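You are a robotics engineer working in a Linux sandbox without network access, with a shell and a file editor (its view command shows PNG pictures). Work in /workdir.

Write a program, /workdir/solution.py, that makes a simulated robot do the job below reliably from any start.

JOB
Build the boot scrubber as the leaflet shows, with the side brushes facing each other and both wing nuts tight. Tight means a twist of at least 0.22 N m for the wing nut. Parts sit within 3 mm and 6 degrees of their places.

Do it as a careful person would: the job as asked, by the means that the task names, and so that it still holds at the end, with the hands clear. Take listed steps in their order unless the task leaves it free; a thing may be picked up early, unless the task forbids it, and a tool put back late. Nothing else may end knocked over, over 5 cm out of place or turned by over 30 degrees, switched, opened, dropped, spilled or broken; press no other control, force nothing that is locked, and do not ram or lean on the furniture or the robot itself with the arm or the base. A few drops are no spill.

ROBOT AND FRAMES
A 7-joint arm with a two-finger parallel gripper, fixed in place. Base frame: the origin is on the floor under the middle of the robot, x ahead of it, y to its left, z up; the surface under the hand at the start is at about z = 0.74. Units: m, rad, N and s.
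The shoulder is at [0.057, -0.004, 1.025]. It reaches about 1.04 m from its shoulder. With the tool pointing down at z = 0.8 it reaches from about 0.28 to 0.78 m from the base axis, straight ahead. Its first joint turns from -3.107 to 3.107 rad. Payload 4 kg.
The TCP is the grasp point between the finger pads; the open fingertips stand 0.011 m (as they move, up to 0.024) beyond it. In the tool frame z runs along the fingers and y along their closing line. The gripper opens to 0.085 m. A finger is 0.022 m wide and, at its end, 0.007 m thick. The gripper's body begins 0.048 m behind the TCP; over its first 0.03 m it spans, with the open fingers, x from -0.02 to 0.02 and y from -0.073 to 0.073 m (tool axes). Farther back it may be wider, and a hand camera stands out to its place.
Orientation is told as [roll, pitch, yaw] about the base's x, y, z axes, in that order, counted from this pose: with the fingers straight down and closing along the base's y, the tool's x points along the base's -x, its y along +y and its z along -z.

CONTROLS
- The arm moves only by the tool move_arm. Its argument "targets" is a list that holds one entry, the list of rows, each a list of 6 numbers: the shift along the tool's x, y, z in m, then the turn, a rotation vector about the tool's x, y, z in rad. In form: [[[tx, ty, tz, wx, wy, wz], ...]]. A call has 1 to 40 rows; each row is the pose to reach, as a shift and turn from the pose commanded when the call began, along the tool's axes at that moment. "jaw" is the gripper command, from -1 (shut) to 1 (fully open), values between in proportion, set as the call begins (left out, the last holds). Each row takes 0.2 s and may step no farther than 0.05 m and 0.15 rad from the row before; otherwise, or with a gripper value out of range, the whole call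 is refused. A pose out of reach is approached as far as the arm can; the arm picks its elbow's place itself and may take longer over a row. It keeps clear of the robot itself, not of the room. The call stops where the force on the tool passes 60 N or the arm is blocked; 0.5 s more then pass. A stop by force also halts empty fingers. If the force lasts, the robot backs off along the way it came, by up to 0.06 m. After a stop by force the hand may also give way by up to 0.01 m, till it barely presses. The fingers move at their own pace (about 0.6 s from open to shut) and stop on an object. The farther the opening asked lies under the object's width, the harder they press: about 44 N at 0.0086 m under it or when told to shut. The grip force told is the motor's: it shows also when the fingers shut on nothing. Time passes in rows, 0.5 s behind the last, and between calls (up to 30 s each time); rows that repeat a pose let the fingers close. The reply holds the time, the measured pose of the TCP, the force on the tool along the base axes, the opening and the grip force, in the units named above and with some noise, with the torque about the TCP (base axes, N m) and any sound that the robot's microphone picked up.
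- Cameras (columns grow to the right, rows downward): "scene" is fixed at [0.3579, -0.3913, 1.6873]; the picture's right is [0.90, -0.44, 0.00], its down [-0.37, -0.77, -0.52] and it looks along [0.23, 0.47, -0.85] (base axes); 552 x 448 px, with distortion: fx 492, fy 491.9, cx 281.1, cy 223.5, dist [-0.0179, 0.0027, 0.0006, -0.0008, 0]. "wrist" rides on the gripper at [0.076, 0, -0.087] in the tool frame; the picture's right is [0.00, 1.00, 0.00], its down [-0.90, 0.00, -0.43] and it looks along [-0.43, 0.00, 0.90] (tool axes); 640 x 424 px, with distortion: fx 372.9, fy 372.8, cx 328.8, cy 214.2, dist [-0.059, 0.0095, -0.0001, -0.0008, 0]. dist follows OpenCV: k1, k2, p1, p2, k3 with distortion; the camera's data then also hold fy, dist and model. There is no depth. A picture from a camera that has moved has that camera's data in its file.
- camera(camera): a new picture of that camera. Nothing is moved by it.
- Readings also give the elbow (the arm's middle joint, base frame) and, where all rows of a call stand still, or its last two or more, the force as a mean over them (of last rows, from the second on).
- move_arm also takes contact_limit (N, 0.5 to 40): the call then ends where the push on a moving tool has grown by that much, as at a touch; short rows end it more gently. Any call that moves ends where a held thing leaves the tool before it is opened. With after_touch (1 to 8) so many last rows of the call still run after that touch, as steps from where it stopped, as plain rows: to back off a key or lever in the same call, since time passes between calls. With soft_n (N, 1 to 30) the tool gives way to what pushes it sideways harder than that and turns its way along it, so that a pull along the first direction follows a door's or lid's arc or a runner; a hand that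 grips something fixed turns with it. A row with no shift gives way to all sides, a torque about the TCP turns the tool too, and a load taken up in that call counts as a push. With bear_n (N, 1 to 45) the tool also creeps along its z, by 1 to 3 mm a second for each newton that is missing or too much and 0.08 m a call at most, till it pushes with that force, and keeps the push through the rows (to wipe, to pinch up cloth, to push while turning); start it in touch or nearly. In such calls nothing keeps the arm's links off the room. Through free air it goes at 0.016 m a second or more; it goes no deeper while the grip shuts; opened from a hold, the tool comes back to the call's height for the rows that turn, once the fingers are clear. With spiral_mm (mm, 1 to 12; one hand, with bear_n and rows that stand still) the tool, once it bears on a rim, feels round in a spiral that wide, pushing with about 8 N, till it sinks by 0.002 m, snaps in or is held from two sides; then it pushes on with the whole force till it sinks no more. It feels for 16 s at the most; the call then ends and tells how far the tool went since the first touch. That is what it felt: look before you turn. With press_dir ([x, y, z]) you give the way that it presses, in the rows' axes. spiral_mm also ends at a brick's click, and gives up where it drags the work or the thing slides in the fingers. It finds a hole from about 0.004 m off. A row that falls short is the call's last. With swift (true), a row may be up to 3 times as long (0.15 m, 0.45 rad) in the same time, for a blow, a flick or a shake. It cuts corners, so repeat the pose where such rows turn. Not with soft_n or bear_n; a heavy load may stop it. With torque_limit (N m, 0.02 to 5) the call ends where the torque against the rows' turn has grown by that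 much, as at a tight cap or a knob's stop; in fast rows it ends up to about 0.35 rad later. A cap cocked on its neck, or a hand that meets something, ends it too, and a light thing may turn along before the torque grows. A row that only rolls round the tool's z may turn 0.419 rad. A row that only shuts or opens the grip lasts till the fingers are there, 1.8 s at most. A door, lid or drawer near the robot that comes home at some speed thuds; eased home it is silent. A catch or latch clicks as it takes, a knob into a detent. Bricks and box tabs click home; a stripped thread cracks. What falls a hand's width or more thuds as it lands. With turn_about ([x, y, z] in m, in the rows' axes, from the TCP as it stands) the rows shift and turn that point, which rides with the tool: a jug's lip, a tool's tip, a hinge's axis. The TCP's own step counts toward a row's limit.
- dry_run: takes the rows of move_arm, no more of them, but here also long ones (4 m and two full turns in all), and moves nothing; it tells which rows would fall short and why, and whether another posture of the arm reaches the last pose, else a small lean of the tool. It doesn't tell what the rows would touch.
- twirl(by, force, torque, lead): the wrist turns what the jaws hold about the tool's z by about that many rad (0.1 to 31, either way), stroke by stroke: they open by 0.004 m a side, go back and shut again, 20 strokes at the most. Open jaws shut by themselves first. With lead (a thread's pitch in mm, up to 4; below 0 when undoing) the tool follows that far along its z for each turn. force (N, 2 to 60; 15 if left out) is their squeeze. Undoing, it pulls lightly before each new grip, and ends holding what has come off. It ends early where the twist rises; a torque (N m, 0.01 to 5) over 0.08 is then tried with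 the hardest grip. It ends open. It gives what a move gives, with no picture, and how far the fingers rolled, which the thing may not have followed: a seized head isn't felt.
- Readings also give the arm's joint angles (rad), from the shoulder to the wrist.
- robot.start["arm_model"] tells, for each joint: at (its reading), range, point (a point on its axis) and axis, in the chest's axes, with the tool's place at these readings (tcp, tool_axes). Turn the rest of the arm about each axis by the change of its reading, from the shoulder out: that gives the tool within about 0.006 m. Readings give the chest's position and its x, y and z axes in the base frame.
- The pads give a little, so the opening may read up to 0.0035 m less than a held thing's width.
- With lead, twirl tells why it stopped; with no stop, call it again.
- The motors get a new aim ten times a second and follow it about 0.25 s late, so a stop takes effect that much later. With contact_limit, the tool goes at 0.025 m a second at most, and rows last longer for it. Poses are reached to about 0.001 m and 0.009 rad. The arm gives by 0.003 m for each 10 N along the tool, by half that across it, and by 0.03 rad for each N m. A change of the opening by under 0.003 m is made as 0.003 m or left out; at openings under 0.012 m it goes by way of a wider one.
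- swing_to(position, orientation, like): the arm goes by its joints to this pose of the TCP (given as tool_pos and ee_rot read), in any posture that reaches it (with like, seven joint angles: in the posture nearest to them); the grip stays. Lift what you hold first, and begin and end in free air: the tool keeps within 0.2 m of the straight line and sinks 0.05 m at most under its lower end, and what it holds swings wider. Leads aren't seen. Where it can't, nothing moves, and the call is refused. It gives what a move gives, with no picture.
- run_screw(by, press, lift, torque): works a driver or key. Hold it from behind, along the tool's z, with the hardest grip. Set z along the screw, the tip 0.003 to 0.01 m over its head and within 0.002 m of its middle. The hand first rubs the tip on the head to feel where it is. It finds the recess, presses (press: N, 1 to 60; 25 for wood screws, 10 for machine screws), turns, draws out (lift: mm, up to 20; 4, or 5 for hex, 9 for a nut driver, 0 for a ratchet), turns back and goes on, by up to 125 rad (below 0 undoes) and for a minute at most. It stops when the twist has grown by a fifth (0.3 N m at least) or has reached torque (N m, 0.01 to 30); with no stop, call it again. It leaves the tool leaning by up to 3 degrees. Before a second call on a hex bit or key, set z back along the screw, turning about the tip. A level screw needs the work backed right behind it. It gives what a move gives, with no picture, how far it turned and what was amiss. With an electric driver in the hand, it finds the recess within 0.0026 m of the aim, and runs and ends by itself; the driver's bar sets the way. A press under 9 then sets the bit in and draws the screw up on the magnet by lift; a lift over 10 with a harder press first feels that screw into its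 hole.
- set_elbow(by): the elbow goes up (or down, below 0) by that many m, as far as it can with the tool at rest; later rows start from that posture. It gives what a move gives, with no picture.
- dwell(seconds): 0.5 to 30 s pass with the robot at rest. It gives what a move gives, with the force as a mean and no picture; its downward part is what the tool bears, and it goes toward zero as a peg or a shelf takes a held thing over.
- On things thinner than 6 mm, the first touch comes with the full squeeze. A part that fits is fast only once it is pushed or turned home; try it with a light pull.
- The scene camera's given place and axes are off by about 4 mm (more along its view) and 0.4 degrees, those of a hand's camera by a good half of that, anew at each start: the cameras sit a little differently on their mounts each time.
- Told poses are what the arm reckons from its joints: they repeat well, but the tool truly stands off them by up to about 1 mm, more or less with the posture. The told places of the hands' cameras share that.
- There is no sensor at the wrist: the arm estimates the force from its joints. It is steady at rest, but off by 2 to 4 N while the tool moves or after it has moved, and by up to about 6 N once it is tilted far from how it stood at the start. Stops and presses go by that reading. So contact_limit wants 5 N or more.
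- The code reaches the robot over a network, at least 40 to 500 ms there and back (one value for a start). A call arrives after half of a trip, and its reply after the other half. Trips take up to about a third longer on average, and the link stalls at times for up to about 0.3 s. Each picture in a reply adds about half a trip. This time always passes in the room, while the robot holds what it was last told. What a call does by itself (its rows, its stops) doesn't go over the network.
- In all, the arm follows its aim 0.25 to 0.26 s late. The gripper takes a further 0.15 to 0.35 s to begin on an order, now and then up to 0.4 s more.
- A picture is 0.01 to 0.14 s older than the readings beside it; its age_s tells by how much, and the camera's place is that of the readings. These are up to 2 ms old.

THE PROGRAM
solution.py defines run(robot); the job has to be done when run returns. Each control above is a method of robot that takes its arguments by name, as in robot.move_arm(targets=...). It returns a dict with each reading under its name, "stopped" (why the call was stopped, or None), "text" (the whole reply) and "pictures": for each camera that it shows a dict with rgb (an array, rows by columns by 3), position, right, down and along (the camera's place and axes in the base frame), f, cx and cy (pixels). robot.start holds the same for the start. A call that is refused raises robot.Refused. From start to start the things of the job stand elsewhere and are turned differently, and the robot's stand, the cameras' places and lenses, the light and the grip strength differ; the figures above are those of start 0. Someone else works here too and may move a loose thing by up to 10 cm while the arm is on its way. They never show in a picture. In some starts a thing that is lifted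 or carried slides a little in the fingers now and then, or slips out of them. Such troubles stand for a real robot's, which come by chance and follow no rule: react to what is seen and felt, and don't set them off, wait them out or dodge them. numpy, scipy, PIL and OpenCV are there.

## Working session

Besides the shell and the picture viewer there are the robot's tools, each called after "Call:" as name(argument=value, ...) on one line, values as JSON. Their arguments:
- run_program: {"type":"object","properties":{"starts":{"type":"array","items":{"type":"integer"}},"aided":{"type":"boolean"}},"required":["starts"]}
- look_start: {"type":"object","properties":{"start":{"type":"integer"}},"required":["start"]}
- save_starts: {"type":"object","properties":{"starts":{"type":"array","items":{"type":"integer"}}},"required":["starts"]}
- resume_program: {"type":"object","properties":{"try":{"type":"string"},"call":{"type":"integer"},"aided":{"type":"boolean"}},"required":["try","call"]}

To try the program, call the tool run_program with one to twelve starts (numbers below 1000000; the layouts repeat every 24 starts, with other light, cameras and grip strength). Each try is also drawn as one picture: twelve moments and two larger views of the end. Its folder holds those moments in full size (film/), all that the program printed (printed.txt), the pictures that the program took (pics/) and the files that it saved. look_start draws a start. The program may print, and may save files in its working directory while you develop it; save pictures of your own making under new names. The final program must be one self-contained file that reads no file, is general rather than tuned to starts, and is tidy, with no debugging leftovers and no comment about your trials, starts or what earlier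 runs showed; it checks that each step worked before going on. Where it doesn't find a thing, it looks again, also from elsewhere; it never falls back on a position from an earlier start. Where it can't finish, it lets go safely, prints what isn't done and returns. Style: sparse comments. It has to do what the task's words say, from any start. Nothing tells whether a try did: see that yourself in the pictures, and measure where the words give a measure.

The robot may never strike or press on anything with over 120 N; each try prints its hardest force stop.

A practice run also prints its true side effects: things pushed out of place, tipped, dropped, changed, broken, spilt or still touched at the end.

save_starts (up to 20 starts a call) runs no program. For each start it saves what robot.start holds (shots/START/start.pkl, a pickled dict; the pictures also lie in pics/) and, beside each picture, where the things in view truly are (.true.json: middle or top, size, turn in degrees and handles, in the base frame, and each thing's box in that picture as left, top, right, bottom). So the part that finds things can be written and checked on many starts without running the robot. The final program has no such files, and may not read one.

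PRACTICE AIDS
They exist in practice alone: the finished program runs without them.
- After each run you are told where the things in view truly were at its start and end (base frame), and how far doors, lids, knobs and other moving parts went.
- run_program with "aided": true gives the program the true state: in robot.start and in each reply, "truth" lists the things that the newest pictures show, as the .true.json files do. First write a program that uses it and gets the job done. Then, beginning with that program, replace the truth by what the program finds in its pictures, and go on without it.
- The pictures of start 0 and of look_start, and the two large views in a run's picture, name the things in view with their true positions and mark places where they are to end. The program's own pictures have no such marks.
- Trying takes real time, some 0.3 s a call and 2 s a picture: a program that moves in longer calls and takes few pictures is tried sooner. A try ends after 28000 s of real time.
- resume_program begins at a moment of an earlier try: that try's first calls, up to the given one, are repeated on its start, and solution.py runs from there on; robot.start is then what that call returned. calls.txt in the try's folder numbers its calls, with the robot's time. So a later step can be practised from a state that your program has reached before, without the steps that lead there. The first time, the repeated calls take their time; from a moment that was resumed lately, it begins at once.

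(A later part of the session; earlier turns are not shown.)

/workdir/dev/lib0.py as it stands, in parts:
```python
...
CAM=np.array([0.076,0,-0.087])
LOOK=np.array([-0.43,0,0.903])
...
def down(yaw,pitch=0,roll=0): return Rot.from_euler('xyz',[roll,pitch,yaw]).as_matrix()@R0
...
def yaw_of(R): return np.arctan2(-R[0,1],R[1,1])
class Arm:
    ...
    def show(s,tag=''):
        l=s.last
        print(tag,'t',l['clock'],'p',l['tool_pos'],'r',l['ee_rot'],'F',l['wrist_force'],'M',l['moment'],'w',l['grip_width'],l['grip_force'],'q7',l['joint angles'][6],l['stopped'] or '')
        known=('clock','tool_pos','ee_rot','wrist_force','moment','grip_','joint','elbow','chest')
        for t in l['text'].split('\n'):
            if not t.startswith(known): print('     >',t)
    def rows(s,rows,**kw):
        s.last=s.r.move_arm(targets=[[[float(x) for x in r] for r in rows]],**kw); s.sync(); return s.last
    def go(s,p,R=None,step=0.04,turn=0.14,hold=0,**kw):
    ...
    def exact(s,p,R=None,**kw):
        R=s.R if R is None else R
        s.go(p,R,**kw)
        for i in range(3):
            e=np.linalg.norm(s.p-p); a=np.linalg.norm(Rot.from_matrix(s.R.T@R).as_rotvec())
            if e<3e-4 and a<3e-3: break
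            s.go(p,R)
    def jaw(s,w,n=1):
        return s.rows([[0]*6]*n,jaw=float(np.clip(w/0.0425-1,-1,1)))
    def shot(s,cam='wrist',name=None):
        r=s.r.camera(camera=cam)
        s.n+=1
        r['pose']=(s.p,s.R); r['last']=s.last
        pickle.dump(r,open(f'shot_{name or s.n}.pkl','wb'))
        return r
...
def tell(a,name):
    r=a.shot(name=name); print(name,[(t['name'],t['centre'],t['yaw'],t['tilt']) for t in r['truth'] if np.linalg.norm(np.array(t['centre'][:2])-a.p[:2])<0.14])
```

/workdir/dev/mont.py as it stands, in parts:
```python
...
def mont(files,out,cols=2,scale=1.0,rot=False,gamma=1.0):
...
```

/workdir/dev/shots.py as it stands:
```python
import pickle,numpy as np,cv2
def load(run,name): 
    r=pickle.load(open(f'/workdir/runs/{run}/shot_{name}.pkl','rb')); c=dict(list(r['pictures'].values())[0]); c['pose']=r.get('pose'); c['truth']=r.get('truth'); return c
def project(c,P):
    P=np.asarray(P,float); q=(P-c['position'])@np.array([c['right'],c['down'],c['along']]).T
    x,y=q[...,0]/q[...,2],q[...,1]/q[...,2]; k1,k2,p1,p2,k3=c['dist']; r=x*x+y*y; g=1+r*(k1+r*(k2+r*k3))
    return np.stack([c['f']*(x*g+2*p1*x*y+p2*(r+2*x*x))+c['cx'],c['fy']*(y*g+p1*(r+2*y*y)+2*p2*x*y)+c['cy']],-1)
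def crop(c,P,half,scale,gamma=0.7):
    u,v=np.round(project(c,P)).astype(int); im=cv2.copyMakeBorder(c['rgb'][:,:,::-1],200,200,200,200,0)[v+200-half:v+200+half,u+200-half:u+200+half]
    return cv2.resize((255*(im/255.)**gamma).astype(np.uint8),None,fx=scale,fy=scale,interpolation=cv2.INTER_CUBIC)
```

```bash
cd /workdir; sed -E "s/\[\(.*\('wing nut'/nut/" runs/007_start0/printed.txt | grep -v "mean force\|^     > stopped"| cut -c1-150 | head -42; python3 - <<'E'
import sys; sys.path.insert(0,'/workdir/dev')
from shots import *; from mont import mont
R='007_start0'
mont([load(R,n)['rgb'][150:,170:490,::-1] for n in ('nut_pre','nut_held','over','down','back0','back4')],'/workdir/v/b.png',3,1.3,gamma=0.7)
E
```

```text
at t 99.6 p [0.736, 0.053, 0.7654] r [0.005, 0.0, -2.009] F [0.5, 2.8, 0.0] M [-0.45, 0.08, 0.05] w 0.04 0.0 q7 0.771 
shut t 101.1 p [0.7354, 0.0536, 0.7654] r [0.005, 0.0, -2.0] F [1.3, 3.2, 0.3] M [-0.49, 0.22, -0.1] w 0.0189 44.3 q7 0.777 
lift t 102.8 p [0.6998, 0.0534, 0.9397] r [0.0, 0.003, -2.007] F [3.1, 2.2, -0.9] M [-0.39, 0.44, 0.15] w 0.0189 44.0 q7 0.784 
nut_held [('wing nut', [0.7, 0.054, 0.926], -115.0, 0)]
over t 108.5 p [0.559, 0.2835, 0.8821] r [0.0, 0.005, -1.058] F [2.8, -0.1, -1.5] M [-0.06, 0.42, 0.18] w 0.0189 44.4 q7 1.08 
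over nut, [0.558, 0.284, 0.868], -61.0, 1)]
down t 111.0 p [0.5594, 0.2828, 0.8699] r [0.0, 0.004, -1.051] F [5.0, -0.7, 1.4] M [-0.05, 0.32, 0.09] w 0.0189 44.0 q7 1.079 stopped in row 9: the f
down nut, [0.559, 0.284, 0.855], -60.0, 0)]
turn0 t 114.0 p [0.5581, 0.2833, 0.8697] r [-0.002, -0.002, -2.621] F [0.7, -0.5, 5.9] M [-0.37, 0.28, 0.17] w 0.0189 43.5 q7 -0.297 
turn0 t 117.0 p [0.5587, 0.2848, 0.8695] r [-0.002, -0.002, 2.086] F [2.3, 1.1, 5.0] M [-0.14, 0.29, 0.2] w 0.0189 44.0 q7 -1.644 
turn0 nut, [0.559, 0.284, 0.855], 120.0, 0)]
back t 122.2 p [0.559, 0.2838, 0.8675] r [0.0, 0.0, -1.045] F [0.2, 1.4, 0.4] M [-0.19, 0.09, -0.05] w 0.0556 0.0 q7 0.995 
back0 nut, [0.559, 0.284, 0.855], 120.0, 0)]
shut t 124.1 p [0.559, 0.2841, 0.867] r [-0.002, 0.0, -1.049] F [1.2, 1.8, 0.4] M [-0.15, 0.18, 0.08] w 0.0189 43.8 q7 0.991 
turn1 t 127.1 p [0.5591, 0.284, 0.8665] r [0.0, 0.002, -2.627] F [-0.4, 1.1, 5.1] M [-0.36, 0.22, 0.16] w 0.0189 43.1 q7 -0.412 
turn1 t 130.0 p [0.5591, 0.2839, 0.8662] r [0.002, 0.002, 2.091] F [-0.1, -0.1, 6.7] M [-0.37, 0.41, 0.2] w 0.0189 43.9 q7 -1.752 
turn1 nut, [0.559, 0.284, 0.854], -60.0, 0)]
back t 135.1 p [0.5589, 0.2839, 0.8624] r [0.002, 0.002, -1.051] F [1.6, 0.2, 0.7] M [0.0, 0.21, -0.06] w 0.0556 0.0 q7 0.915 
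back1 nut, [0.559, 0.284, 0.854], -60.0, 0)]
shut t 137.0 p [0.5589, 0.2841, 0.8622] r [0.0, 0.002, -1.053] F [2.2, 1.3, 1.0] M [-0.13, 0.03, 0.08] w 0.0189 43.9 q7 0.915 
turn2 t 139.9 p [0.5591, 0.284, 0.8619] r [-0.002, 0.0, -2.621] F [0.2, 0.7, 4.7] M [-0.28, 0.15, 0.18] w 0.0189 43.9 q7 -0.515 
turn2 t 142.9 p [0.559, 0.2837, 0.8618] r [0.0, 0.0, 2.087] F [0.3, 1.1, 3.0] M [-0.2, 0.37, 0.02] w 0.0189 44.0 q7 -1.878 
turn2 nut, [0.559, 0.284, 0.853], 120.0, 0)]
back t 148.4 p [0.5591, 0.2839, 0.8587] r [0.002, 0.002, -1.048] F [-0.7, 1.7, -1.6] M [-0.29, -0.05, 0.14] w 0.0564 0.1 q7 0.911 
back2 nut, [0.559, 0.284, 0.853], 120.0, 0)]
shut t 150.1 p [0.5584, 0.2841, 0.8609] r [0.003, 0.002, -1.049] F [-0.4, 1.1, 1.4] M [-0.23, 0.03, -0.03] w 0.0189 43.9 q7 0.909 
turn3 t 154.5 p [0.5591, 0.2843, 0.861] r [0.002, 0.003, -2.267] F [0.7, 0.7, -0.8] M [-0.15, 0.19, -0.09] w 0.0189 44.1 q7 -0.208 stopped in row 5: t
turn3 t 157.2 p [0.5593, 0.2841, 0.861] r [0.0, 0.002, -2.874] F [0.3, 2.0, -0.7] M [-0.41, 0.0, -0.03] w 0.0189 43.8 q7 -0.744 stopped in row 3: the 
turn3 nut, [0.559, 0.284, 0.853], 16.0, 0)]
back t 162.1 p [0.5596, 0.2842, 0.8606] r [0.004, -0.005, 0.269] F [2.8, 1.8, -1.3] M [-0.24, 0.44, 0.08] w 0.0564 0.1 q7 2.192 
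back3 nut, [0.559, 0.284, 0.853], 16.0, 0)]
shut t 164.0 p [0.5598, 0.2842, 0.8614] r [0.002, -0.005, 0.267] F [2.6, 1.3, 0.1] M [-0.32, 0.43, 0.13] w 0.0189 43.4 q7 2.189 
turn4 t 166.9 p [0.5592, 0.2827, 0.8608] r [0.0, -0.003, -1.295] F [-0.9, -1.6, 5.0] M [-0.11, 0.24, 0.31] w 0.0189 44.3 q7 0.731 
turn4 t 169.8 p [0.5577, 0.2835, 0.861] r [0.0, -0.002, -2.857] F [-1.6, -1.4, 5.6] M [-0.21, 0.24, 0.3] w 0.0189 43.8 q7 -0.66 
turn4 nut, [0.559, 0.284, 0.852], -163.0, 0)]
back t 175.3 p [0.5597, 0.2843, 0.8578] r [0.004, -0.003, 0.276] F [1.6, 2.1, -1.0] M [-0.4, 0.23, 0.15] w 0.0564 0.1 q7 2.217 
back4 nut, [0.559, 0.284, 0.852], -163.0, 0)]
shut t 177.0 p [0.5604, 0.2842, 0.8618] r [0.002, -0.007, 0.272] F [2.3, 2.2, 5.0] M [-0.35, 0.27, 0.1] w 0.0189 44.0 q7 2.217 
```

View /workdir/v/b.png

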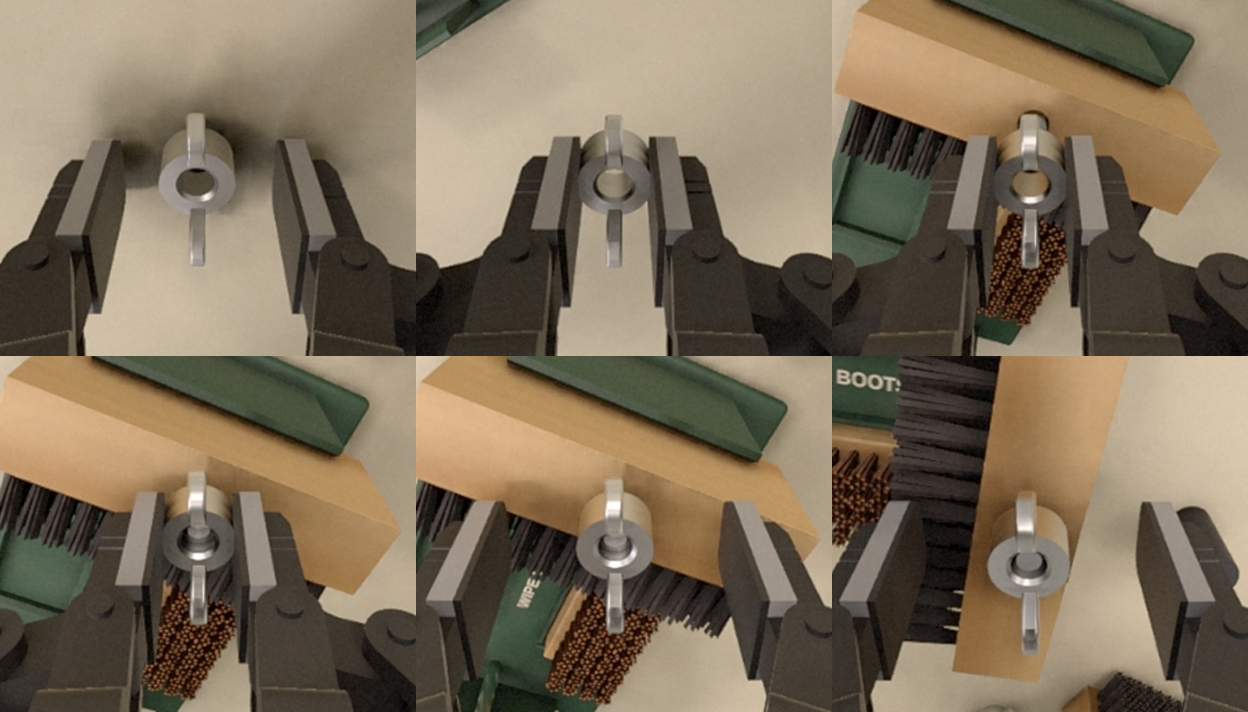

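```bash
cd /workdir; grep -n "11[01]\.[0-9] s" runs/007_start0/calls.txt; cp dev/lib0.py solution.py; cat >> solution.py <<'E'

def run(robot):
    a=Arm(robot)
    s=a.p.copy(); R=a.R; z=s[2]
    def nut():
        r=a.r.camera(camera='wrist'); print([(t['name'][:6],t['centre'],t['yaw']) for t in r['truth'] if t['name'] in ('scrubber base','wing nut','side brush') and abs(t['centre'][0]-.56)<0.05])
    for k in range(20):
        if k<1:
            a.rows([[0,0,0,0,0,np.pi*(i+1)/10] for i in range(10)],bear_n=5,torque_limit=0.5); a.show(f'turn{k}')
        elif k<10:
            a.rows([[0,0,.000625*(i+1)/8,0,0,np.pi*(i+1)/8] for i in range(8)],torque_limit=0.5); a.show(f'turn{k}')
        else:
            y0=yaw_of(a.R)
            for j in range(16):
                a.rows([[0,0,.000625/16,0,0,np.pi/16]]*3); l=a.last; print('  ',k,j,round(yaw_of(a.R),3),l['moment'],l['wrist_force'],l['tool_pos'],l['grip_width'],l['stopped'],[t for t in l['text'].split('\n') if 'sound' in t or 'hear' in t])
                if l['moment'][2]>0.45: nut()
                if l['moment'][2]>1.2: a.jaw(0.056); nut(); return
            nut()
        if a.last['stopped']: nut(); break
        z-=0.000625
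        a.jaw(0.056); a.exact([s[0],s[1],z+0.0005],R,turn=0.4)
        a.jaw(0,1); a.show('shut')
        if k%3==0: nut()
        if k>13: break
E
```

```text
102:102 111.0 s move_arm
103:103 111.1 s camera
```

Call:
resume_program(try="runs/007_start0", call=103, aided=true)

```text
start 0: the program ran to its end; ended at 295 s after 136 calls; force stops 0; side effects: none; picture: runs/008_start0/film.png
truly, at the start (base frame, m): scrubber base middle [0.569, 0.192, 0.795], turned 96.0 degrees; sole brush middle [0.642, 0.52, 0.759], turned 89.0 degrees; riser sleeve middle [0.604, 0.379, 0.76], turned 13.0 degrees; side brush middle [0.755, 0.423, 0.762], turned -19.0 degrees; sole brush middle [0.656, -0.026, 0.759], turned 1.0 degrees; riser sleeve middle [0.56, -0.042, 0.76], turned 61.0 degrees; side brush middle [0.684, -0.241, 0.762], turned 66.0 degrees; wing nut middle [0.778, 0.319, 0.751], turned -34.0 degrees; wing nut middle [0.736, 0.054, 0.751], turned -115.0 degrees
truly, at the end (base frame, m): scrubber base middle [0.569, 0.192, 0.795], turned 96.0 degrees; riser sleeve middle [0.604, 0.379, 0.76], turned 13.0 degrees; side brush middle [0.755, 0.423, 0.762], turned -19.0 degrees; sole brush middle [0.608, 0.196, 0.771], turned -84.0 degrees; side brush middle [0.56, 0.272, 0.814], turned 96.0 degrees; wing nut middle [0.778, 0.319, 0.751], turned -34.0 degrees; wing nut middle [0.559, 0.284, 0.848], turned -124.0 degrees; leaflet middle [0.935, 0.061, 0.873], turned -83.0 degrees
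 9 -3.009 [-0.13, 0.1, 0.05] [-0.9, 1.1, -0.5] [0.5585, 0.2836, 0.8632] 0.0189 None []
   11 10 3.075 [-0.2, 0.42, -0.12] [-0.3, 1.3, 1.3] [0.5585, 0.2837, 0.8632] 0.0189 None []
   11 11 2.88 [-0.32, 0.07, 0.12] [-1.4, 3.4, 0.7] [0.5586, 0.2837, 0.8631] 0.0189 None []
   11 12 2.686 [-0.43, 0.24, 0.08] [-0.2, 2.6, 1.0] [0.5586, 0.2837, 0.8631] 0.0189 None []
   11 13 2.492 [-0.27, 0.44, 0.1] [-0.3, 3.4, 0.4] [0.5587, 0.2838, 0.8631] 0.0189 None []
   11 14 2.292 [-0.51, 0.5, 0.11] [0.0, 3.7, 2.0] [0.5588, 0.2844, 0.8632] 0.0189 None []
   11 15 2.1 [-0.18, 0.09, 0.34] [-2.4, 1.3, 1.9] [0.5589, 0.2844, 0.8632] 0.0189 None []
[('scrubb', [0.569, 0.192, 0.795], 96.0), ('side b', [0.56, 0.272, 0.814], 96.0), ('wing n', [0.559, 0.284, 0.848], -67.0)]
shut t 282.1 p [0.5595, 0.283, 0.8638] r [-0.005, 0.009, -1.056] F [1.2, 1.4, -1.2] M [-0.21, 0.28, 0.14] w 0.0189 43.9 q7 0.948 
     > mean force: [1.16, 1.42, -1.03]
   12 0 -1.248 [-0.44, 0.22, 0.17] [1.4, 2.2, -1.1] [0.5594, 0.283, 0.8638] 0.0189 None []
   12 1 -1.449 [-0.43, 0.24, 0.16] [-0.9, -0.5, 0.1] [0.5592, 0.2825, 0.8637] 0.0189 None []
   12 2 -1.646 [-0.1, 0.1, 0.01] [-2.1, 0.4, -0.3] [0.559, 0.2835, 0.8637] 0.0185 None []
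   12 3 -1.835 [-0.33, 0.43, 0.27] [-1.6, 2.6, 0.9] [0.5588, 0.2829, 0.8637] 0.0175 None []
   12 4 -2.02 [-0.55, -0.04, 0.62] [-3.9, 0.8, -0.4] [0.5586, 0.2828, 0.8637] 0.0179 None []
[('scrubb', [0.569, 0.192, 0.795], 96.0), ('side b', [0.56, 0.272, 0.814], 96.0), ('wing n', [0.559, 0.284, 0.848], -88.0)]
   12 5 -2.213 [-0.1, 0.11, 0.69] [-2.0, 2.1, -0.4] [0.5587, 0.2834, 0.8637] 0.0189 None []
[('scrubb', [0.569, 0.192, 0.795], 96.0), ('side b', [0.56, 0.272, 0.814], 96.0), ('wing n', [0.559, 0.284, 0.848], -95.0)]
   12 6 -2.403 [-0.42, 0.27, 0.96] [-1.8, 3.3, 1.5] [0.5589, 0.2834, 0.8634] 0.0189 None []
[('scrubb', [0.569, 0.192, 0.795], 96.0), ('side b', [0.56, 0.272, 0.814], 96.0), ('wing n', [0.559, 0.284, 0.848], -104.0)]
   12 7 -2.588 [-0.77, 0.3, 1.04] [-1.4, 2.2, 2.5] [0.5589, 0.2835, 0.8634] 0.0192 None []
[('scrubb', [0.569, 0.192, 0.795], 96.0), ('side b', [0.56, 0.272, 0.814], 96.0), ('wing n', [0.559, 0.284, 0.848], -114.0)]
   12 8 -2.776 [0.26, 0.07, 1.54] [-1.4, -0.9, 1.4] [0.5589, 0.2836, 0.8634] 0.0196 None []
[('scrubb', [0.569, 0.192, 0.795], 96.0), ('side b', [0.56, 0.272, 0.814], 96.0), ('wing n', [0.559, 0.284, 0.848], -124.0)]
[('scrubb', [0.569, 0.192, 0.795], 96.0), ('side b', [0.56, 0.272, 0.814], 96.0), ('wing n', [0.559, 0.284, 0.848], -124.0)]
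```

```bash
cd /workdir; grep -v "mean force\|^     > stopped\|^shut" runs/008_start0/printed.txt | cut -c1-150 | head -36
```

```text
turn0 t 116.4 p [0.5586, 0.2846, 0.8693] r [-0.001, -0.002, 2.091] F [3.1, 1.6, 3.0] M [-0.08, 0.21, 0.15] w 0.0189 43.6 q7 -1.639 
[('scrubb', [0.569, 0.192, 0.795], 96.0), ('side b', [0.56, 0.272, 0.814], 96.0), ('wing n', [0.559, 0.284, 0.855], 120.0)]
turn1 t 127.8 p [0.5588, 0.2842, 0.8703] r [-0.005, -0.006, 2.082] F [-4.4, -1.6, 0.0] M [-0.23, 0.12, 0.08] w 0.0189 43.7 q7 -0.974 
turn2 t 139.5 p [0.5586, 0.2844, 0.868] r [-0.005, -0.007, 2.089] F [-2.3, -0.7, 1.3] M [-0.32, 0.19, -0.08] w 0.0189 43.8 q7 -0.967 
turn3 t 150.7 p [0.5584, 0.2849, 0.868] r [-0.003, -0.008, 2.087] F [-3.1, 1.5, -1.2] M [-0.11, 0.08, 0.1] w 0.0189 43.3 q7 -0.965 
[('scrubb', [0.569, 0.192, 0.795], 96.0), ('side b', [0.56, 0.272, 0.814], 96.0), ('wing n', [0.559, 0.284, 0.853], -62.0)]
turn4 t 162.3 p [0.5583, 0.2849, 0.8665] r [-0.005, -0.009, 2.087] F [-2.0, 1.7, -0.8] M [-0.08, 0.25, 0.22] w 0.0189 44.1 q7 -0.965 
turn5 t 173.3 p [0.5584, 0.2849, 0.8662] r [-0.005, -0.011, 2.082] F [-4.6, -0.9, -1.4] M [-0.1, 0.14, 0.05] w 0.0189 43.6 q7 -0.969 
turn6 t 184.3 p [0.5589, 0.2842, 0.8667] r [0.0, -0.007, 2.091] F [-1.5, 3.2, -0.7] M [-0.01, 0.25, 0.21] w 0.0189 44.1 q7 -0.967 
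[('scrubb', [0.569, 0.192, 0.795], 96.0), ('side b', [0.56, 0.272, 0.814], 96.0), ('wing n', [0.559, 0.284, 0.851], 116.0)]
turn7 t 195.2 p [0.5587, 0.2844, 0.8658] r [-0.005, -0.005, 2.093] F [-1.0, 1.1, -0.6] M [-0.11, 0.04, 0.21] w 0.0189 43.8 q7 -0.962 
turn8 t 205.9 p [0.5582, 0.2848, 0.8652] r [-0.01, -0.005, 2.089] F [-3.9, -0.2, 0.3] M [0.02, 0.17, 0.07] w 0.0189 43.6 q7 -0.96 
turn9 t 216.9 p [0.5588, 0.2843, 0.864] r [0.0, -0.007, 2.096] F [0.6, 0.4, 0.2] M [0.19, 0.19, 0.09] w 0.0189 43.5 q7 -0.956 
[('scrubb', [0.569, 0.192, 0.795], 96.0), ('side b', [0.56, 0.272, 0.814], 96.0), ('wing n', [0.559, 0.284, 0.849], -65.0)]
   10 0 -1.246 [-0.1, -0.15, 0.07] [-0.5, 1.6, 0.3] [0.5592, 0.2828, 0.8638] 0.0189 None []
   10 1 -1.442 [-0.27, 0.01, 0.07] [-0.8, 1.4, 1.3] [0.559, 0.2827, 0.8638] 0.0189 None []
   10 2 -1.646 [-0.21, 0.1, 0.04] [0.0, 1.8, 0.3] [0.5587, 0.2828, 0.8638] 0.0189 None []
   10 3 -1.833 [-0.07, 0.23, -0.01] [-0.7, 1.3, 0.8] [0.5585, 0.2828, 0.8638] 0.0189 None []
   10 4 -2.03 [-0.12, 0.18, 0.13] [-2.1, 0.5, -0.5] [0.5582, 0.2829, 0.8638] 0.0189 None []
   10 5 -2.23 [-0.01, 0.32, 0.13] [-1.6, 0.2, -0.6] [0.5582, 0.283, 0.8637] 0.0189 None []
   10 6 -2.428 [-0.07, -0.11, 0.1] [-2.3, 1.3, -1.3] [0.5581, 0.2831, 0.8638] 0.0189 None []
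   10 7 -2.621 [-0.17, 0.28, 0.22] [-2.5, 1.2, -0.1] [0.558, 0.2833, 0.8638] 0.0189 None []
   10 8 -2.819 [-0.12, 0.35, 0.11] [-2.0, 1.1, -1.6] [0.558, 0.2835, 0.8638] 0.0189 None []
   10 9 -3.016 [-0.39, 0.55, -0.01] [-1.4, 2.9, 0.7] [0.558, 0.2836, 0.8637] 0.0189 None []
   10 10 3.073 [-0.26, 0.48, 0.09] [-1.9, 3.6, 0.3] [0.5581, 0.2839, 0.8636] 0.0189 None []
   10 11 2.876 [0.08, 0.37, 0.04] [-2.2, 1.9, -0.3] [0.5581, 0.2841, 0.8635] 0.0189 None []
   10 12 2.683 [-0.25, 0.28, 0.0] [-1.1, 4.7, -0.4] [0.5581, 0.2843, 0.8635] 0.0189 None []
   10 13 2.485 [-0.02, -0.03, 0.1] [-2.6, 1.8, 1.8] [0.5581, 0.2844, 0.8633] 0.0189 None []
   10 14 2.292 [-0.28, -0.08, 0.11] [-2.6, 2.6, 0.7] [0.5583, 0.2844, 0.8632] 0.0189 None []
   10 15 2.094 [-0.17, 0.22, 0.11] [-1.9, 3.4, 0.2] [0.5585, 0.2845, 0.8632] 0.0189 None []
[('scrubb', [0.569, 0.192, 0.795], 96.0), ('side b', [0.56, 0.272, 0.814], 96.0), ('wing n', [0.559, 0.284, 0.848], 114.0)]
   11 0 -1.241 [-0.31, 0.17, 0.2] [0.1, 1.0, -0.5] [0.5593, 0.2836, 0.8637] 0.0189 None []
   11 1 -1.436 [-0.32, 0.11, 0.12] [0.4, 1.6, -0.2] [0.5592, 0.2836, 0.8637] 0.0189 None []
   11 2 -1.636 [-0.42, -0.05, 0.12] [0.3, 3.0, -0.3] [0.5591, 0.2836, 0.8636] 0.0189 None []
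   11 3 -1.834 [-0.17, 0.06, 0.12] [0.0, 1.1, -0.3] [0.5591, 0.2836, 0.8636] 0.0189 None []
   11 4 -2.026 [-0.14, 0.28, 0.16] [1.7, 1.9, -0.5] [0.5587, 0.2833, 0.8634] 0.0189 None []
```

```bash
cd /workdir; cp dev/lib0.py solution.py; cat >> solution.py <<'E'

def run(robot):
    a=Arm(robot)
    b=robot.start['truth'][0]; y=np.radians(b['yaw']); u=np.array([np.cos(y),np.sin(y),0]); c=np.array(b['centre'])
    s=c-0.092*u; R=down(y+np.pi)
    a.go([s[0],s[1],0.95],R); a.jaw(0.04); a.exact([s[0],s[1],0.83],R); a.show('at'); tell(a,'at')
    a.jaw(0,2); a.show('shut')
    for k in range(6):
        a.go(a.p-u*0.012,R,step=0.004,contact_limit=25); a.show('pull'); tell(a,f'pull{k}')
        if a.last['stopped']: break
    a.jaw(0.04); a.go(a.p+Z*0.1); tell(a,'end')
E
```

```text
(no output)
```

Call:
run_program(starts=[15], aided=true)

```text
start 15: the program ran to its end; ended at 28 s after 18 calls; force stops 0; side effects: none; picture: runs/009_start15/film.png
truly, at the start (base frame, m): scrubber base middle [0.704, 0.16, 0.795], turned 3.0 degrees; sole brush middle [0.791, 0.394, 0.759], turned 48.0 degrees; riser sleeve middle [0.628, 0.356, 0.76], turned 49.0 degrees; side brush middle [0.784, 0.534, 0.762], turned 101.0 degrees; sole brush middle [0.584, -0.008, 0.759], turned 9.0 degrees; riser sleeve middle [0.6, -0.129, 0.76], turned -176.0 degrees; side brush middle [0.66, -0.236, 0.762], turned -153.0 degrees; wing nut middle [0.53, 0.122, 0.751], turned -24.0 degrees; wing nut middle [0.708, -0.003, 0.751], turned 99.0 degrees
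truly, at the end (base frame, m): scrubber base middle [0.688, 0.16, 0.795], turned 3.0 degrees; sole brush middle [0.791, 0.394, 0.759], turned 48.0 degrees; riser sleeve middle [0.628, 0.356, 0.76], turned 49.0 degrees; side brush middle [0.784, 0.534, 0.762], turned 101.0 degrees; sole brush middle [0.584, -0.008, 0.759], turned 9.0 degrees; riser sleeve middle [0.6, -0.129, 0.76], turned -176.0 degrees; side brush middle [0.66, -0.236, 0.762], turned -153.0 degrees; wing nut middle [0.53, 0.122, 0.751], turned -24.0 degrees; wing nut middle [0.708, -0.003, 0.751], turned 99.0 degrees; leaflet middle [0.969, 0.115, 0.873], turned -89.0 degrees
at t 13.5 p [0.6119, 0.1561, 0.8302] r [0.002, -0.002, -3.084] F [1.6, -0.8, 0.9] M [-0.01, 0.27, 0.05] w 0.0403 0.0 q7 -0.375 
at [('scrubber base', [0.704, 0.16, 0.795], 3.0, 0), ('wing nut', [0.53, 0.122, 0.751], -24.0, 0)]
shut t 16.0 p [0.612, 0.1549, 0.8301] r [0.002, -0.002, -3.084] F [1.4, -3.9, 0.5] M [0.14, 0.25, 0.05] w 0.008 23.6 q7 -0.375 
     > mean force: [1.4, -2.51, 0.74]
pull t 17.7 p [0.6073, 0.155, 0.8305] r [0.0, 0.021, -3.089] F [13.7, -2.2, 0.1] M [0.2, 0.05, -0.01] w 0.008 23.8 q7 -0.391 
pull0 [('scrubber base', [0.701, 0.16, 0.795], 3.0, 0), ('wing nut', [0.53, 0.122, 0.751], -24.0, 0)]
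pull t 20.2 p [0.5957, 0.1546, 0.8318] r [-0.005, -0.002, -3.096] F [14.2, -0.1, -0.6] M [-0.03, -0.03, -0.06] w 0.008 23.9 q7 -0.393 
pull1 [('scrubber base', [0.694, 0.16, 0.795], 3.0, 0), ('wing nut', [0.53, 0.122, 0.751], -24.0, 0)]
pull t 23.0 p [0.5763, 0.1543, 0.8302] r [0.003, -0.017, -3.083] F [1.7, 0.6, 0.3] M [-0.08, 0.33, 0.13] w 0.0 17.4 q7 -0.398 stopped in row 4: the held thing left the tool; the commanded pose is now the measured one
     > stopped in row 4: the held thing left the tool; the commanded pose is now the measured one
pull2 [('scrubber base', [0.688, 0.16, 0.795], 3.0, 0), ('wing nut', [0.53, 0.122, 0.751], -24.0, 0)]
end [('scrubber base', [0.688, 0.16, 0.795], 3.0, 0), ('wing nut', [0.53, 0.122, 0.751], -24.0, 0)]
```

```bash
cd /workdir; cp dev/lib0.py solution.py; cat >> solution.py <<'E'

def run(robot):
    a=Arm(robot); log=open('log.txt','w')
    S=np.array([0.06,0,0])
    def over(r,az,z,tilt):
        R=down(az+np.pi,0.44+tilt); c=S+[r*np.cos(az),r*np.sin(az),z]
        return c-R@CAM,R
    a.go([a.p[0],a.p[1],1.12])
    for k,(r,az,t) in enumerate([(.46,-15,0),(.46,35,0),(.70,48,.12),(.70,12,.12),(.70,-24,.12)]):
        p,R=over(r,np.radians(az),1.22,t); a.go(p,R,hold=1); a.shot(name=f'sv{k}'); print(a.last['joint angles'],np.round(a.p-p,4),file=log)
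    a.shot('scene',name='scene')
    T=robot.start['truth']; pickle.dump(T,open('truth.pkl','wb'))
    a.go([0.55,0,1.0],down(np.pi))
    for i,t in enumerate(T):
        c=np.array(t['centre']); d=c[:2]-S[:2]; r=np.linalg.norm(d); az=np.arctan2(d[1],d[0])
        if i not in (0,1,2,3,7,8) or t['name']=='leaflet': continue
        y=az+np.pi
        tilt=np.clip((r-0.6)*2.2,0,0.9)
        R=down(y,tilt); p=c-R@(CAM+LOOK*(0.24 if i else 0.33))
        a.go(p,R,hold=1); a.shot(name=f'c{i}'); print(t['name'],round(r,2),a.last['joint angles'],np.round(a.p-p,4),file=log)
    a.go([0.55,0,1.0],down(np.pi))
    if robot.start['tool_pos'][1]<0:
        aim=a.p.copy(); rng=np.random.default_rng(0); errs=[]
        for k in range(24):
            d=[[0,0,.02],[0,0,-.02]][k%2] if k<8 else rng.normal(size=3)*(0.0005 if k<16 else 0.00005)
            n=(1 if k>=4 else 10)
            a.rows([np.r_[np.array(d)*(i+1)/n,0,0,0] for i in range(n)]+[np.r_[d,0,0,0]]); aim=aim+down(np.pi)@d
            print(np.round(np.array(d)*1e3,2),np.round((a.p-aim)*1e3,2),a.last['ee_rot'],file=log)
    a.jaw(0); print('grip',a.last['grip_force'],file=log); log.close()
E
```

```text
(no output)
```

Call:
run_program(starts=[1,3,6,10,13,19,20,21], aided=true)

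```text
start 1: the program ran to its end; ended at 45 s after 28 calls; force stops 0; side effects: none; picture: runs/010_start1/film.png
truly, at the start (base frame, m): scrubber base middle [0.613, 0.119, 0.795], turned 175.0 degrees; sole brush middle [0.496, 0.463, 0.759], turned -131.0 degrees; riser sleeve middle [0.796, 0.215, 0.76], turned 137.0 degrees; side brush middle [0.405, 0.294, 0.762], turned -123.0 degrees; sole brush middle [0.412, 0.016, 0.759], turned 126.0 degrees; riser sleeve middle [0.786, 0.011, 0.76], turned 63.0 degrees; side brush middle [0.745, -0.197, 0.762], turned -38.0 degrees; wing nut middle [0.505, 0.341, 0.751], turned 123.0 degrees; wing nut middle [0.704, -0.069, 0.751], turned 157.0 degrees
truly, at the end (base frame, m): scrubber base middle [0.613, 0.119, 0.795], turned 175.0 degrees; sole brush middle [0.496, 0.463, 0.759], turned -131.0 degrees; riser sleeve middle [0.796, 0.215, 0.76], turned 137.0 degrees; side brush middle [0.405, 0.294, 0.762], turned -123.0 degrees; sole brush middle [0.412, 0.016, 0.759], turned 126.0 degrees; riser sleeve middle [0.786, 0.011, 0.76], turned 63.0 degrees; side brush middle [0.745, -0.197, 0.762], turned -38.0 degrees; wing nut middle [0.505, 0.341, 0.751], turned 123.0 degrees; wing nut middle [0.704, -0.069, 0.751], turned 157.0 degrees

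start 3: the program ran to its end; ended at 41 s after 28 calls; force stops 0; side effects: none; picture: runs/010_start3/film.png
truly, at the start (base frame, m): scrubber base middle [0.648, 0.232, 0.795], turned -79.0 degrees; sole brush middle [0.784, 0.495, 0.759], turned 13.0 degrees; riser sleeve middle [0.538, 0.414, 0.76], turned 168.0 degrees; side brush middle [0.671, 0.586, 0.762], turned 105.0 degrees; sole brush middle [0.649, 0.027, 0.759], turned -116.0 degrees; riser sleeve middle [0.504, 0.144, 0.76], turned 117.0 degrees; side brush middle [0.418, 0.132, 0.762], turned -31.0 degrees; wing nut middle [0.468, 0.365, 0.751], turned 154.0 degrees; wing nut middle [0.307, 0.09, 0.751], turned -163.0 degrees
truly, at the end (base frame, m): scrubber base middle [0.648, 0.232, 0.795], turned -79.0 degrees; sole brush middle [0.784, 0.495, 0.759], turned 13.0 degrees; riser sleeve middle [0.538, 0.414, 0.76], turned 168.0 degrees; side brush middle [0.671, 0.586, 0.762], turned 105.0 degrees; sole brush middle [0.649, 0.027, 0.759], turned -116.0 degrees; riser sleeve middle [0.504, 0.144, 0.76], turned 117.0 degrees; side brush middle [0.418, 0.132, 0.762], turned -31.0 degrees; wing nut middle [0.468, 0.365, 0.751], turned 154.0 degrees; wing nut middle [0.307, 0.09, 0.751], turned -163.0 degrees; leaflet middle [0.883, 0.225, 0.873], turned -90.0 degrees

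start 6: the program ran to its end; ended at 92 s after 52 calls; force stops 0; side effects: none; picture: runs/010_start6/film.png
truly, at the start (base frame, m): scrubber base middle [0.497, 0.205, 0.795], turned 118.0 degrees; sole brush middle [0.573, 0.486, 0.759], turned -157.0 degrees; riser sleeve middle [0.645, 0.392, 0.76], turned -11.0 degrees; side brush middle [0.514, 0.388, 0.762], turned -89.0 degrees; sole brush middle [0.718, 0.042, 0.759], turned 22.0 degrees; riser sleeve middle [0.664, 0.203, 0.76], turned 19.0 degrees; side brush middle [0.478, -0.129, 0.762], turned -101.0 degrees; wing nut middle [0.698, 0.396, 0.751], turned -154.0 degrees; wing nut middle [0.763, 0.135, 0.751], turned 121.0 degrees
truly, at the end (base frame, m): scrubber base middle [0.497, 0.205, 0.795], turned 118.0 degrees; sole brush middle [0.573, 0.486, 0.759], turned -157.0 degrees; riser sleeve middle [0.645, 0.392, 0.76], turned -11.0 degrees; side brush middle [0.514, 0.388, 0.762], turned -89.0 degrees; sole brush middle [0.718, 0.042, 0.759], turned 22.0 degrees; riser sleeve middle [0.664, 0.203, 0.76], turned 19.0 degrees; side brush middle [0.478, -0.129, 0.762], turned -101.0 degrees; wing nut middle [0.698, 0.396, 0.751], turned -154.0 degrees; wing nut middle [0.763, 0.135, 0.751], turned 121.0 degrees

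start 10: the program ran to its end; ended at 25 s after 31 calls; force stops 0; side effects: none; picture: runs/010_start10/film.png
truly, at the start (base frame, m): scrubber base middle [0.453, 0.068, 0.795], turned 155.0 degrees; sole brush middle [0.602, 0.374, 0.759], turned 131.0 degrees; riser sleeve middle [0.545, 0.266, 0.76], turned 48.0 degrees; side brush middle [0.532, 0.507, 0.762], turned -136.0 degrees; sole brush middle [0.705, -0.206, 0.759], turned 49.0 degrees; riser sleeve middle [0.743, 0.078, 0.76], turned 121.0 degrees; side brush middle [0.525, -0.292, 0.762], turned 155.0 degrees; wing nut middle [0.741, 0.22, 0.751], turned 102.0 degrees; wing nut middle [0.658, 0.089, 0.751], turned 5.0 degrees
truly, at the end (base frame, m): scrubber base middle [0.453, 0.068, 0.795], turned 155.0 degrees; sole brush middle [0.602, 0.374, 0.759], turned 131.0 degrees; riser sleeve middle [0.545, 0.266, 0.76], turned 48.0 degrees; side brush middle [0.532, 0.507, 0.762], turned -136.0 degrees; sole brush middle [0.705, -0.206, 0.759], turned 49.0 degrees; riser sleeve middle [0.743, 0.078, 0.76], turned 121.0 degrees; side brush middle [0.525, -0.292, 0.762], turned 155.0 degrees; wing nut middle [0.741, 0.22, 0.751], turned 102.0 degrees; wing nut middle [0.658, 0.089, 0.751], turned 5.0 degrees

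start 13: the program ran to its end; ended at 29 s after 33 calls; force stops 0; side effects: none; picture: runs/010_start13/film.png
truly, at the start (base frame, m): scrubber base middle [0.561, -0.165, 0.795], turned 99.0 degrees; sole brush middle [0.803, 0.466, 0.759], turned 167.0 degrees; riser sleeve middle [0.627, 0.101, 0.76], turned 72.0 degrees; side brush middle [0.573, 0.561, 0.762], turned -113.0 degrees; sole brush middle [0.533, 0.087, 0.759], turned 137.0 degrees; riser sleeve middle [0.726, 0.256, 0.76], turned -66.0 degrees; side brush middle [0.75, 0.044, 0.762], turned 123.0 degrees; wing nut middle [0.52, 0.367, 0.751], turned -74.0 degrees; wing nut middle [0.747, -0.119, 0.751], turned -56.0 degrees
truly, at the end (base frame, m): scrubber base middle [0.561, -0.165, 0.795], turned 99.0 degrees; sole brush middle [0.803, 0.466, 0.759], turned 167.0 degrees; riser sleeve middle [0.627, 0.101, 0.76], turned 72.0 degrees; sole brush middle [0.533, 0.087, 0.759], turned 137.0 degrees; riser sleeve middle [0.726, 0.256, 0.76], turned -66.0 degrees; side brush middle [0.75, 0.044, 0.762], turned 123.0 degrees; wing nut middle [0.747, -0.119, 0.751], turned -56.0 degrees

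start 19: the program ran to its end; ended at 43 s after 28 calls; force stops 0; side effects: none; picture: runs/010_start19/film.png
truly, at the start (base frame, m): scrubber base middle [0.533, -0.039, 0.795], turned -179.0 degrees; sole brush middle [0.764, 0.33, 0.759], turned 166.0 degrees; riser sleeve middle [0.617, 0.185, 0.76], turned 84.0 degrees; side brush middle [0.568, 0.406, 0.762], turned 88.0 degrees; sole brush middle [0.743, 0.009, 0.759], turned -120.0 degrees; riser sleeve middle [0.738, 0.099, 0.76], turned 178.0 degrees; side brush middle [0.742, -0.144, 0.762], turned -90.0 degrees; wing nut middle [0.533, 0.251, 0.751], turned -105.0 degrees; wing nut middle [0.69, 0.154, 0.751], turned 33.0 degrees
truly, at the end (base frame, m): scrubber base middle [0.533, -0.039, 0.795], turned -179.0 degrees; sole brush middle [0.764, 0.33, 0.759], turned 166.0 degrees; riser sleeve middle [0.617, 0.185, 0.76], turned 84.0 degrees; side brush middle [0.568, 0.406, 0.762], turned 88.0 degrees; sole brush middle [0.743, 0.009, 0.759], turned -120.0 degrees; riser sleeve middle [0.738, 0.099, 0.76], turned 178.0 degrees; side brush middle [0.742, -0.144, 0.762], turned -90.0 degrees; wing nut middle [0.533, 0.251, 0.751], turned -105.0 degrees; wing nut middle [0.69, 0.154, 0.751], turned 33.0 degrees; leaflet middle [0.935, -0.008, 0.873], turned -86.0 degrees

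start 20: the program ran to its end; ended at 50 s after 28 calls; force stops 0; side effects: none; picture: runs/010_start20/film.png
truly, at the start (base frame, m): scrubber base middle [0.61, 0.318, 0.795], turned 98.0 degrees; sole brush middle [0.76, 0.68, 0.759], turned -167.0 degrees; riser sleeve middle [0.451, 0.517, 0.76], turned 121.0 degrees; side brush middle [0.375, 0.698, 0.762], turned -39.0 degrees; sole brush middle [0.755, 0.05, 0.759], turned 124.0 degrees; riser sleeve middle [0.409, 0.471, 0.76], turned 178.0 degrees; side brush middle [0.432, 0.117, 0.762], turned -149.0 degrees; wing nut middle [0.536, 0.594, 0.751], turned 157.0 degrees; wing nut middle [0.484, 0.28, 0.751], turned 82.0 degrees
truly, at the end (base frame, m): scrubber base middle [0.61, 0.318, 0.795], turned 98.0 degrees; sole brush middle [0.76, 0.68, 0.759], turned -167.0 degrees; side brush middle [0.375, 0.698, 0.762], turned -39.0 degrees; sole brush middle [0.755, 0.05, 0.759], turned 124.0 degrees; riser sleeve middle [0.409, 0.471, 0.76], turned 178.0 degrees; side brush middle [0.432, 0.117, 0.762], turned -149.0 degrees; wing nut middle [0.484, 0.28, 0.751], turned 82.0 degrees

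start 21: the program ran to its end; ended at 78 s after 52 calls; force stops 0; side effects: none; picture: runs/010_start21/film.png
truly, at the start (base frame, m): scrubber base middle [0.749, 0.101, 0.795], turned 77.0 degrees; sole brush middle [0.894, 0.434, 0.759], turned -27.0 degrees; riser sleeve middle [0.552, 0.06, 0.76], turned -74.0 degrees; side brush middle [0.623, 0.421, 0.762], turned 156.0 degrees; sole brush middle [0.72, -0.261, 0.759], turned 131.0 degrees; riser sleeve middle [0.674, 0.281, 0.76], turned -106.0 degrees; side brush middle [0.492, -0.079, 0.762], turned 163.0 degrees; wing nut middle [0.699, 0.361, 0.751], turned 90.0 degrees; wing nut middle [0.773, -0.134, 0.751], turned -37.0 degrees
truly, at the end (base frame, m): scrubber base middle [0.749, 0.101, 0.795], turned 77.0 degrees; sole brush middle [0.894, 0.434, 0.759], turned -27.0 degrees; riser sleeve middle [0.552, 0.06, 0.76], turned -74.0 degrees; side brush middle [0.623, 0.421, 0.762], turned 156.0 degrees; sole brush middle [0.72, -0.261, 0.759], turned 131.0 degrees; riser sleeve middle [0.674, 0.281, 0.76], turned -106.0 degrees; side brush middle [0.492, -0.079, 0.762], turned 163.0 degrees; wing nut middle [0.699, 0.361, 0.751], turned 90.0 degrees; wing nut middle [0.773, -0.134, 0.751], turned -37.0 degrees
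```

```bash
cd /workdir; tail -25 runs/010_start6/log.txt; grep grip runs/010_*/log.txt | tr '\n' ' '; python3 - <<'E'
import sys; sys.path.insert(0,'/workdir/dev')
from shots import *; from mont import mont
mont([load(f'010_start{s}',f'sv{k}')['rgb'][:,:,::-1] for s in (3,19,20,21) for k in range(5)],'/workdir/v/b.png',5,0.5)
E
```

```text
[ 0.  0. 20.] [-0.2  0.  -0.5] [-0.004, 0.002, -3.14]
[  0.   0. -20.] [-0.3 -0.1 -0.3] [-0.004, 0.002, -3.14]
[ 0.  0. 20.] [-0.3 -0.4 -1.6] [-0.004, 0.002, -3.14]
[  0.   0. -20.] [ 0.1 -0.3 -0.6] [-0.004, 0.003, -3.14]
[ 0.  0. 20.] [-0.1  0.  -0.9] [-0.004, 0.002, -3.14]
[  0.   0. -20.] [ 0.4 -0.4 -0.3] [-0.004, 0.003, -3.14]
[ 0.  0. 20.] [ 0.1 -0.1 -1.6] [-0.004, 0.002, -3.14]
[  0.   0. -20.] [ 0.4 -0.6 -0.2] [-0.004, 0.003, -3.14]
[ 0.06 -0.07  0.32] [ 0.14 -0.67 -0.28] [-0.004, 0.002, -3.14]
[ 0.05 -0.27  0.18] [-0.22  0.07 -1.1 ] [-0.004, 0.002, -3.14]
[ 0.65  0.47 -0.35] [ 0.43  0.04 -1.45] [-0.004, 0.002, -3.14]
[-0.63 -0.31  0.02] [ 0.87 -0.47 -1.23] [-0.004, 0.002, -3.14]
[-1.16 -0.11 -0.62] [ 0.13 -0.28 -0.85] [-0.004, 0.002, -3.14]
[-0.37 -0.27 -0.16] [ 0.69 -0.55 -1.01] [-0.004, 0.002, -3.14]
[ 0.21  0.52 -0.06] [ 0.49  0.07 -0.98] [-0.004, 0.002, -3.14]
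[ 0.68 -0.33  0.18] [-0.2  -0.36 -0.8 ] [-0.004, 0.002, -3.14]
[ 0.05  0.   -0.04] [-0.24 -0.26 -0.84] [-0.004, 0.002, -3.14]
[-0.05 -0.02  0.01] [-0.19 -0.28 -0.93] [-0.004, 0.002, -3.14]
[-0.05 -0.01 -0.01] [-0.14 -0.39 -0.93] [-0.004, 0.002, -3.14]
[0.03 0.01 0.02] [-0.17 -0.38 -0.92] [-0.004, 0.002, -3.14]
[-0.03 -0.01  0.04] [-0.14 -0.29 -0.88] [-0.004, 0.002, -3.14]
[ 0.07 -0.06  0.08] [-0.21 -0.35 -0.7 ] [-0.004, 0.002, -3.14]
[0.07 0.04 0.01] [-0.28 -0.41 -0.69] [-0.004, 0.002, -3.14]
[-0.02  0.07  0.1 ] [-0.26 -0.24 -0.59] [-0.004, 0.002, -3.14]
grip 29.5
runs/010_start1/log.txt:grip 15.1 runs/010_start10/log.txt:grip 19.0 runs/010_start13/log.txt:grip 36.4 runs/010_start19/log.txt:grip 17.5 runs/010_start20/log.txt:grip 21.8 runs/010_start21/log.txt:grip 17.5 runs/010_start3/log.txt:grip 21.7 runs/010_start6/log.txt:grip 29.5 
```

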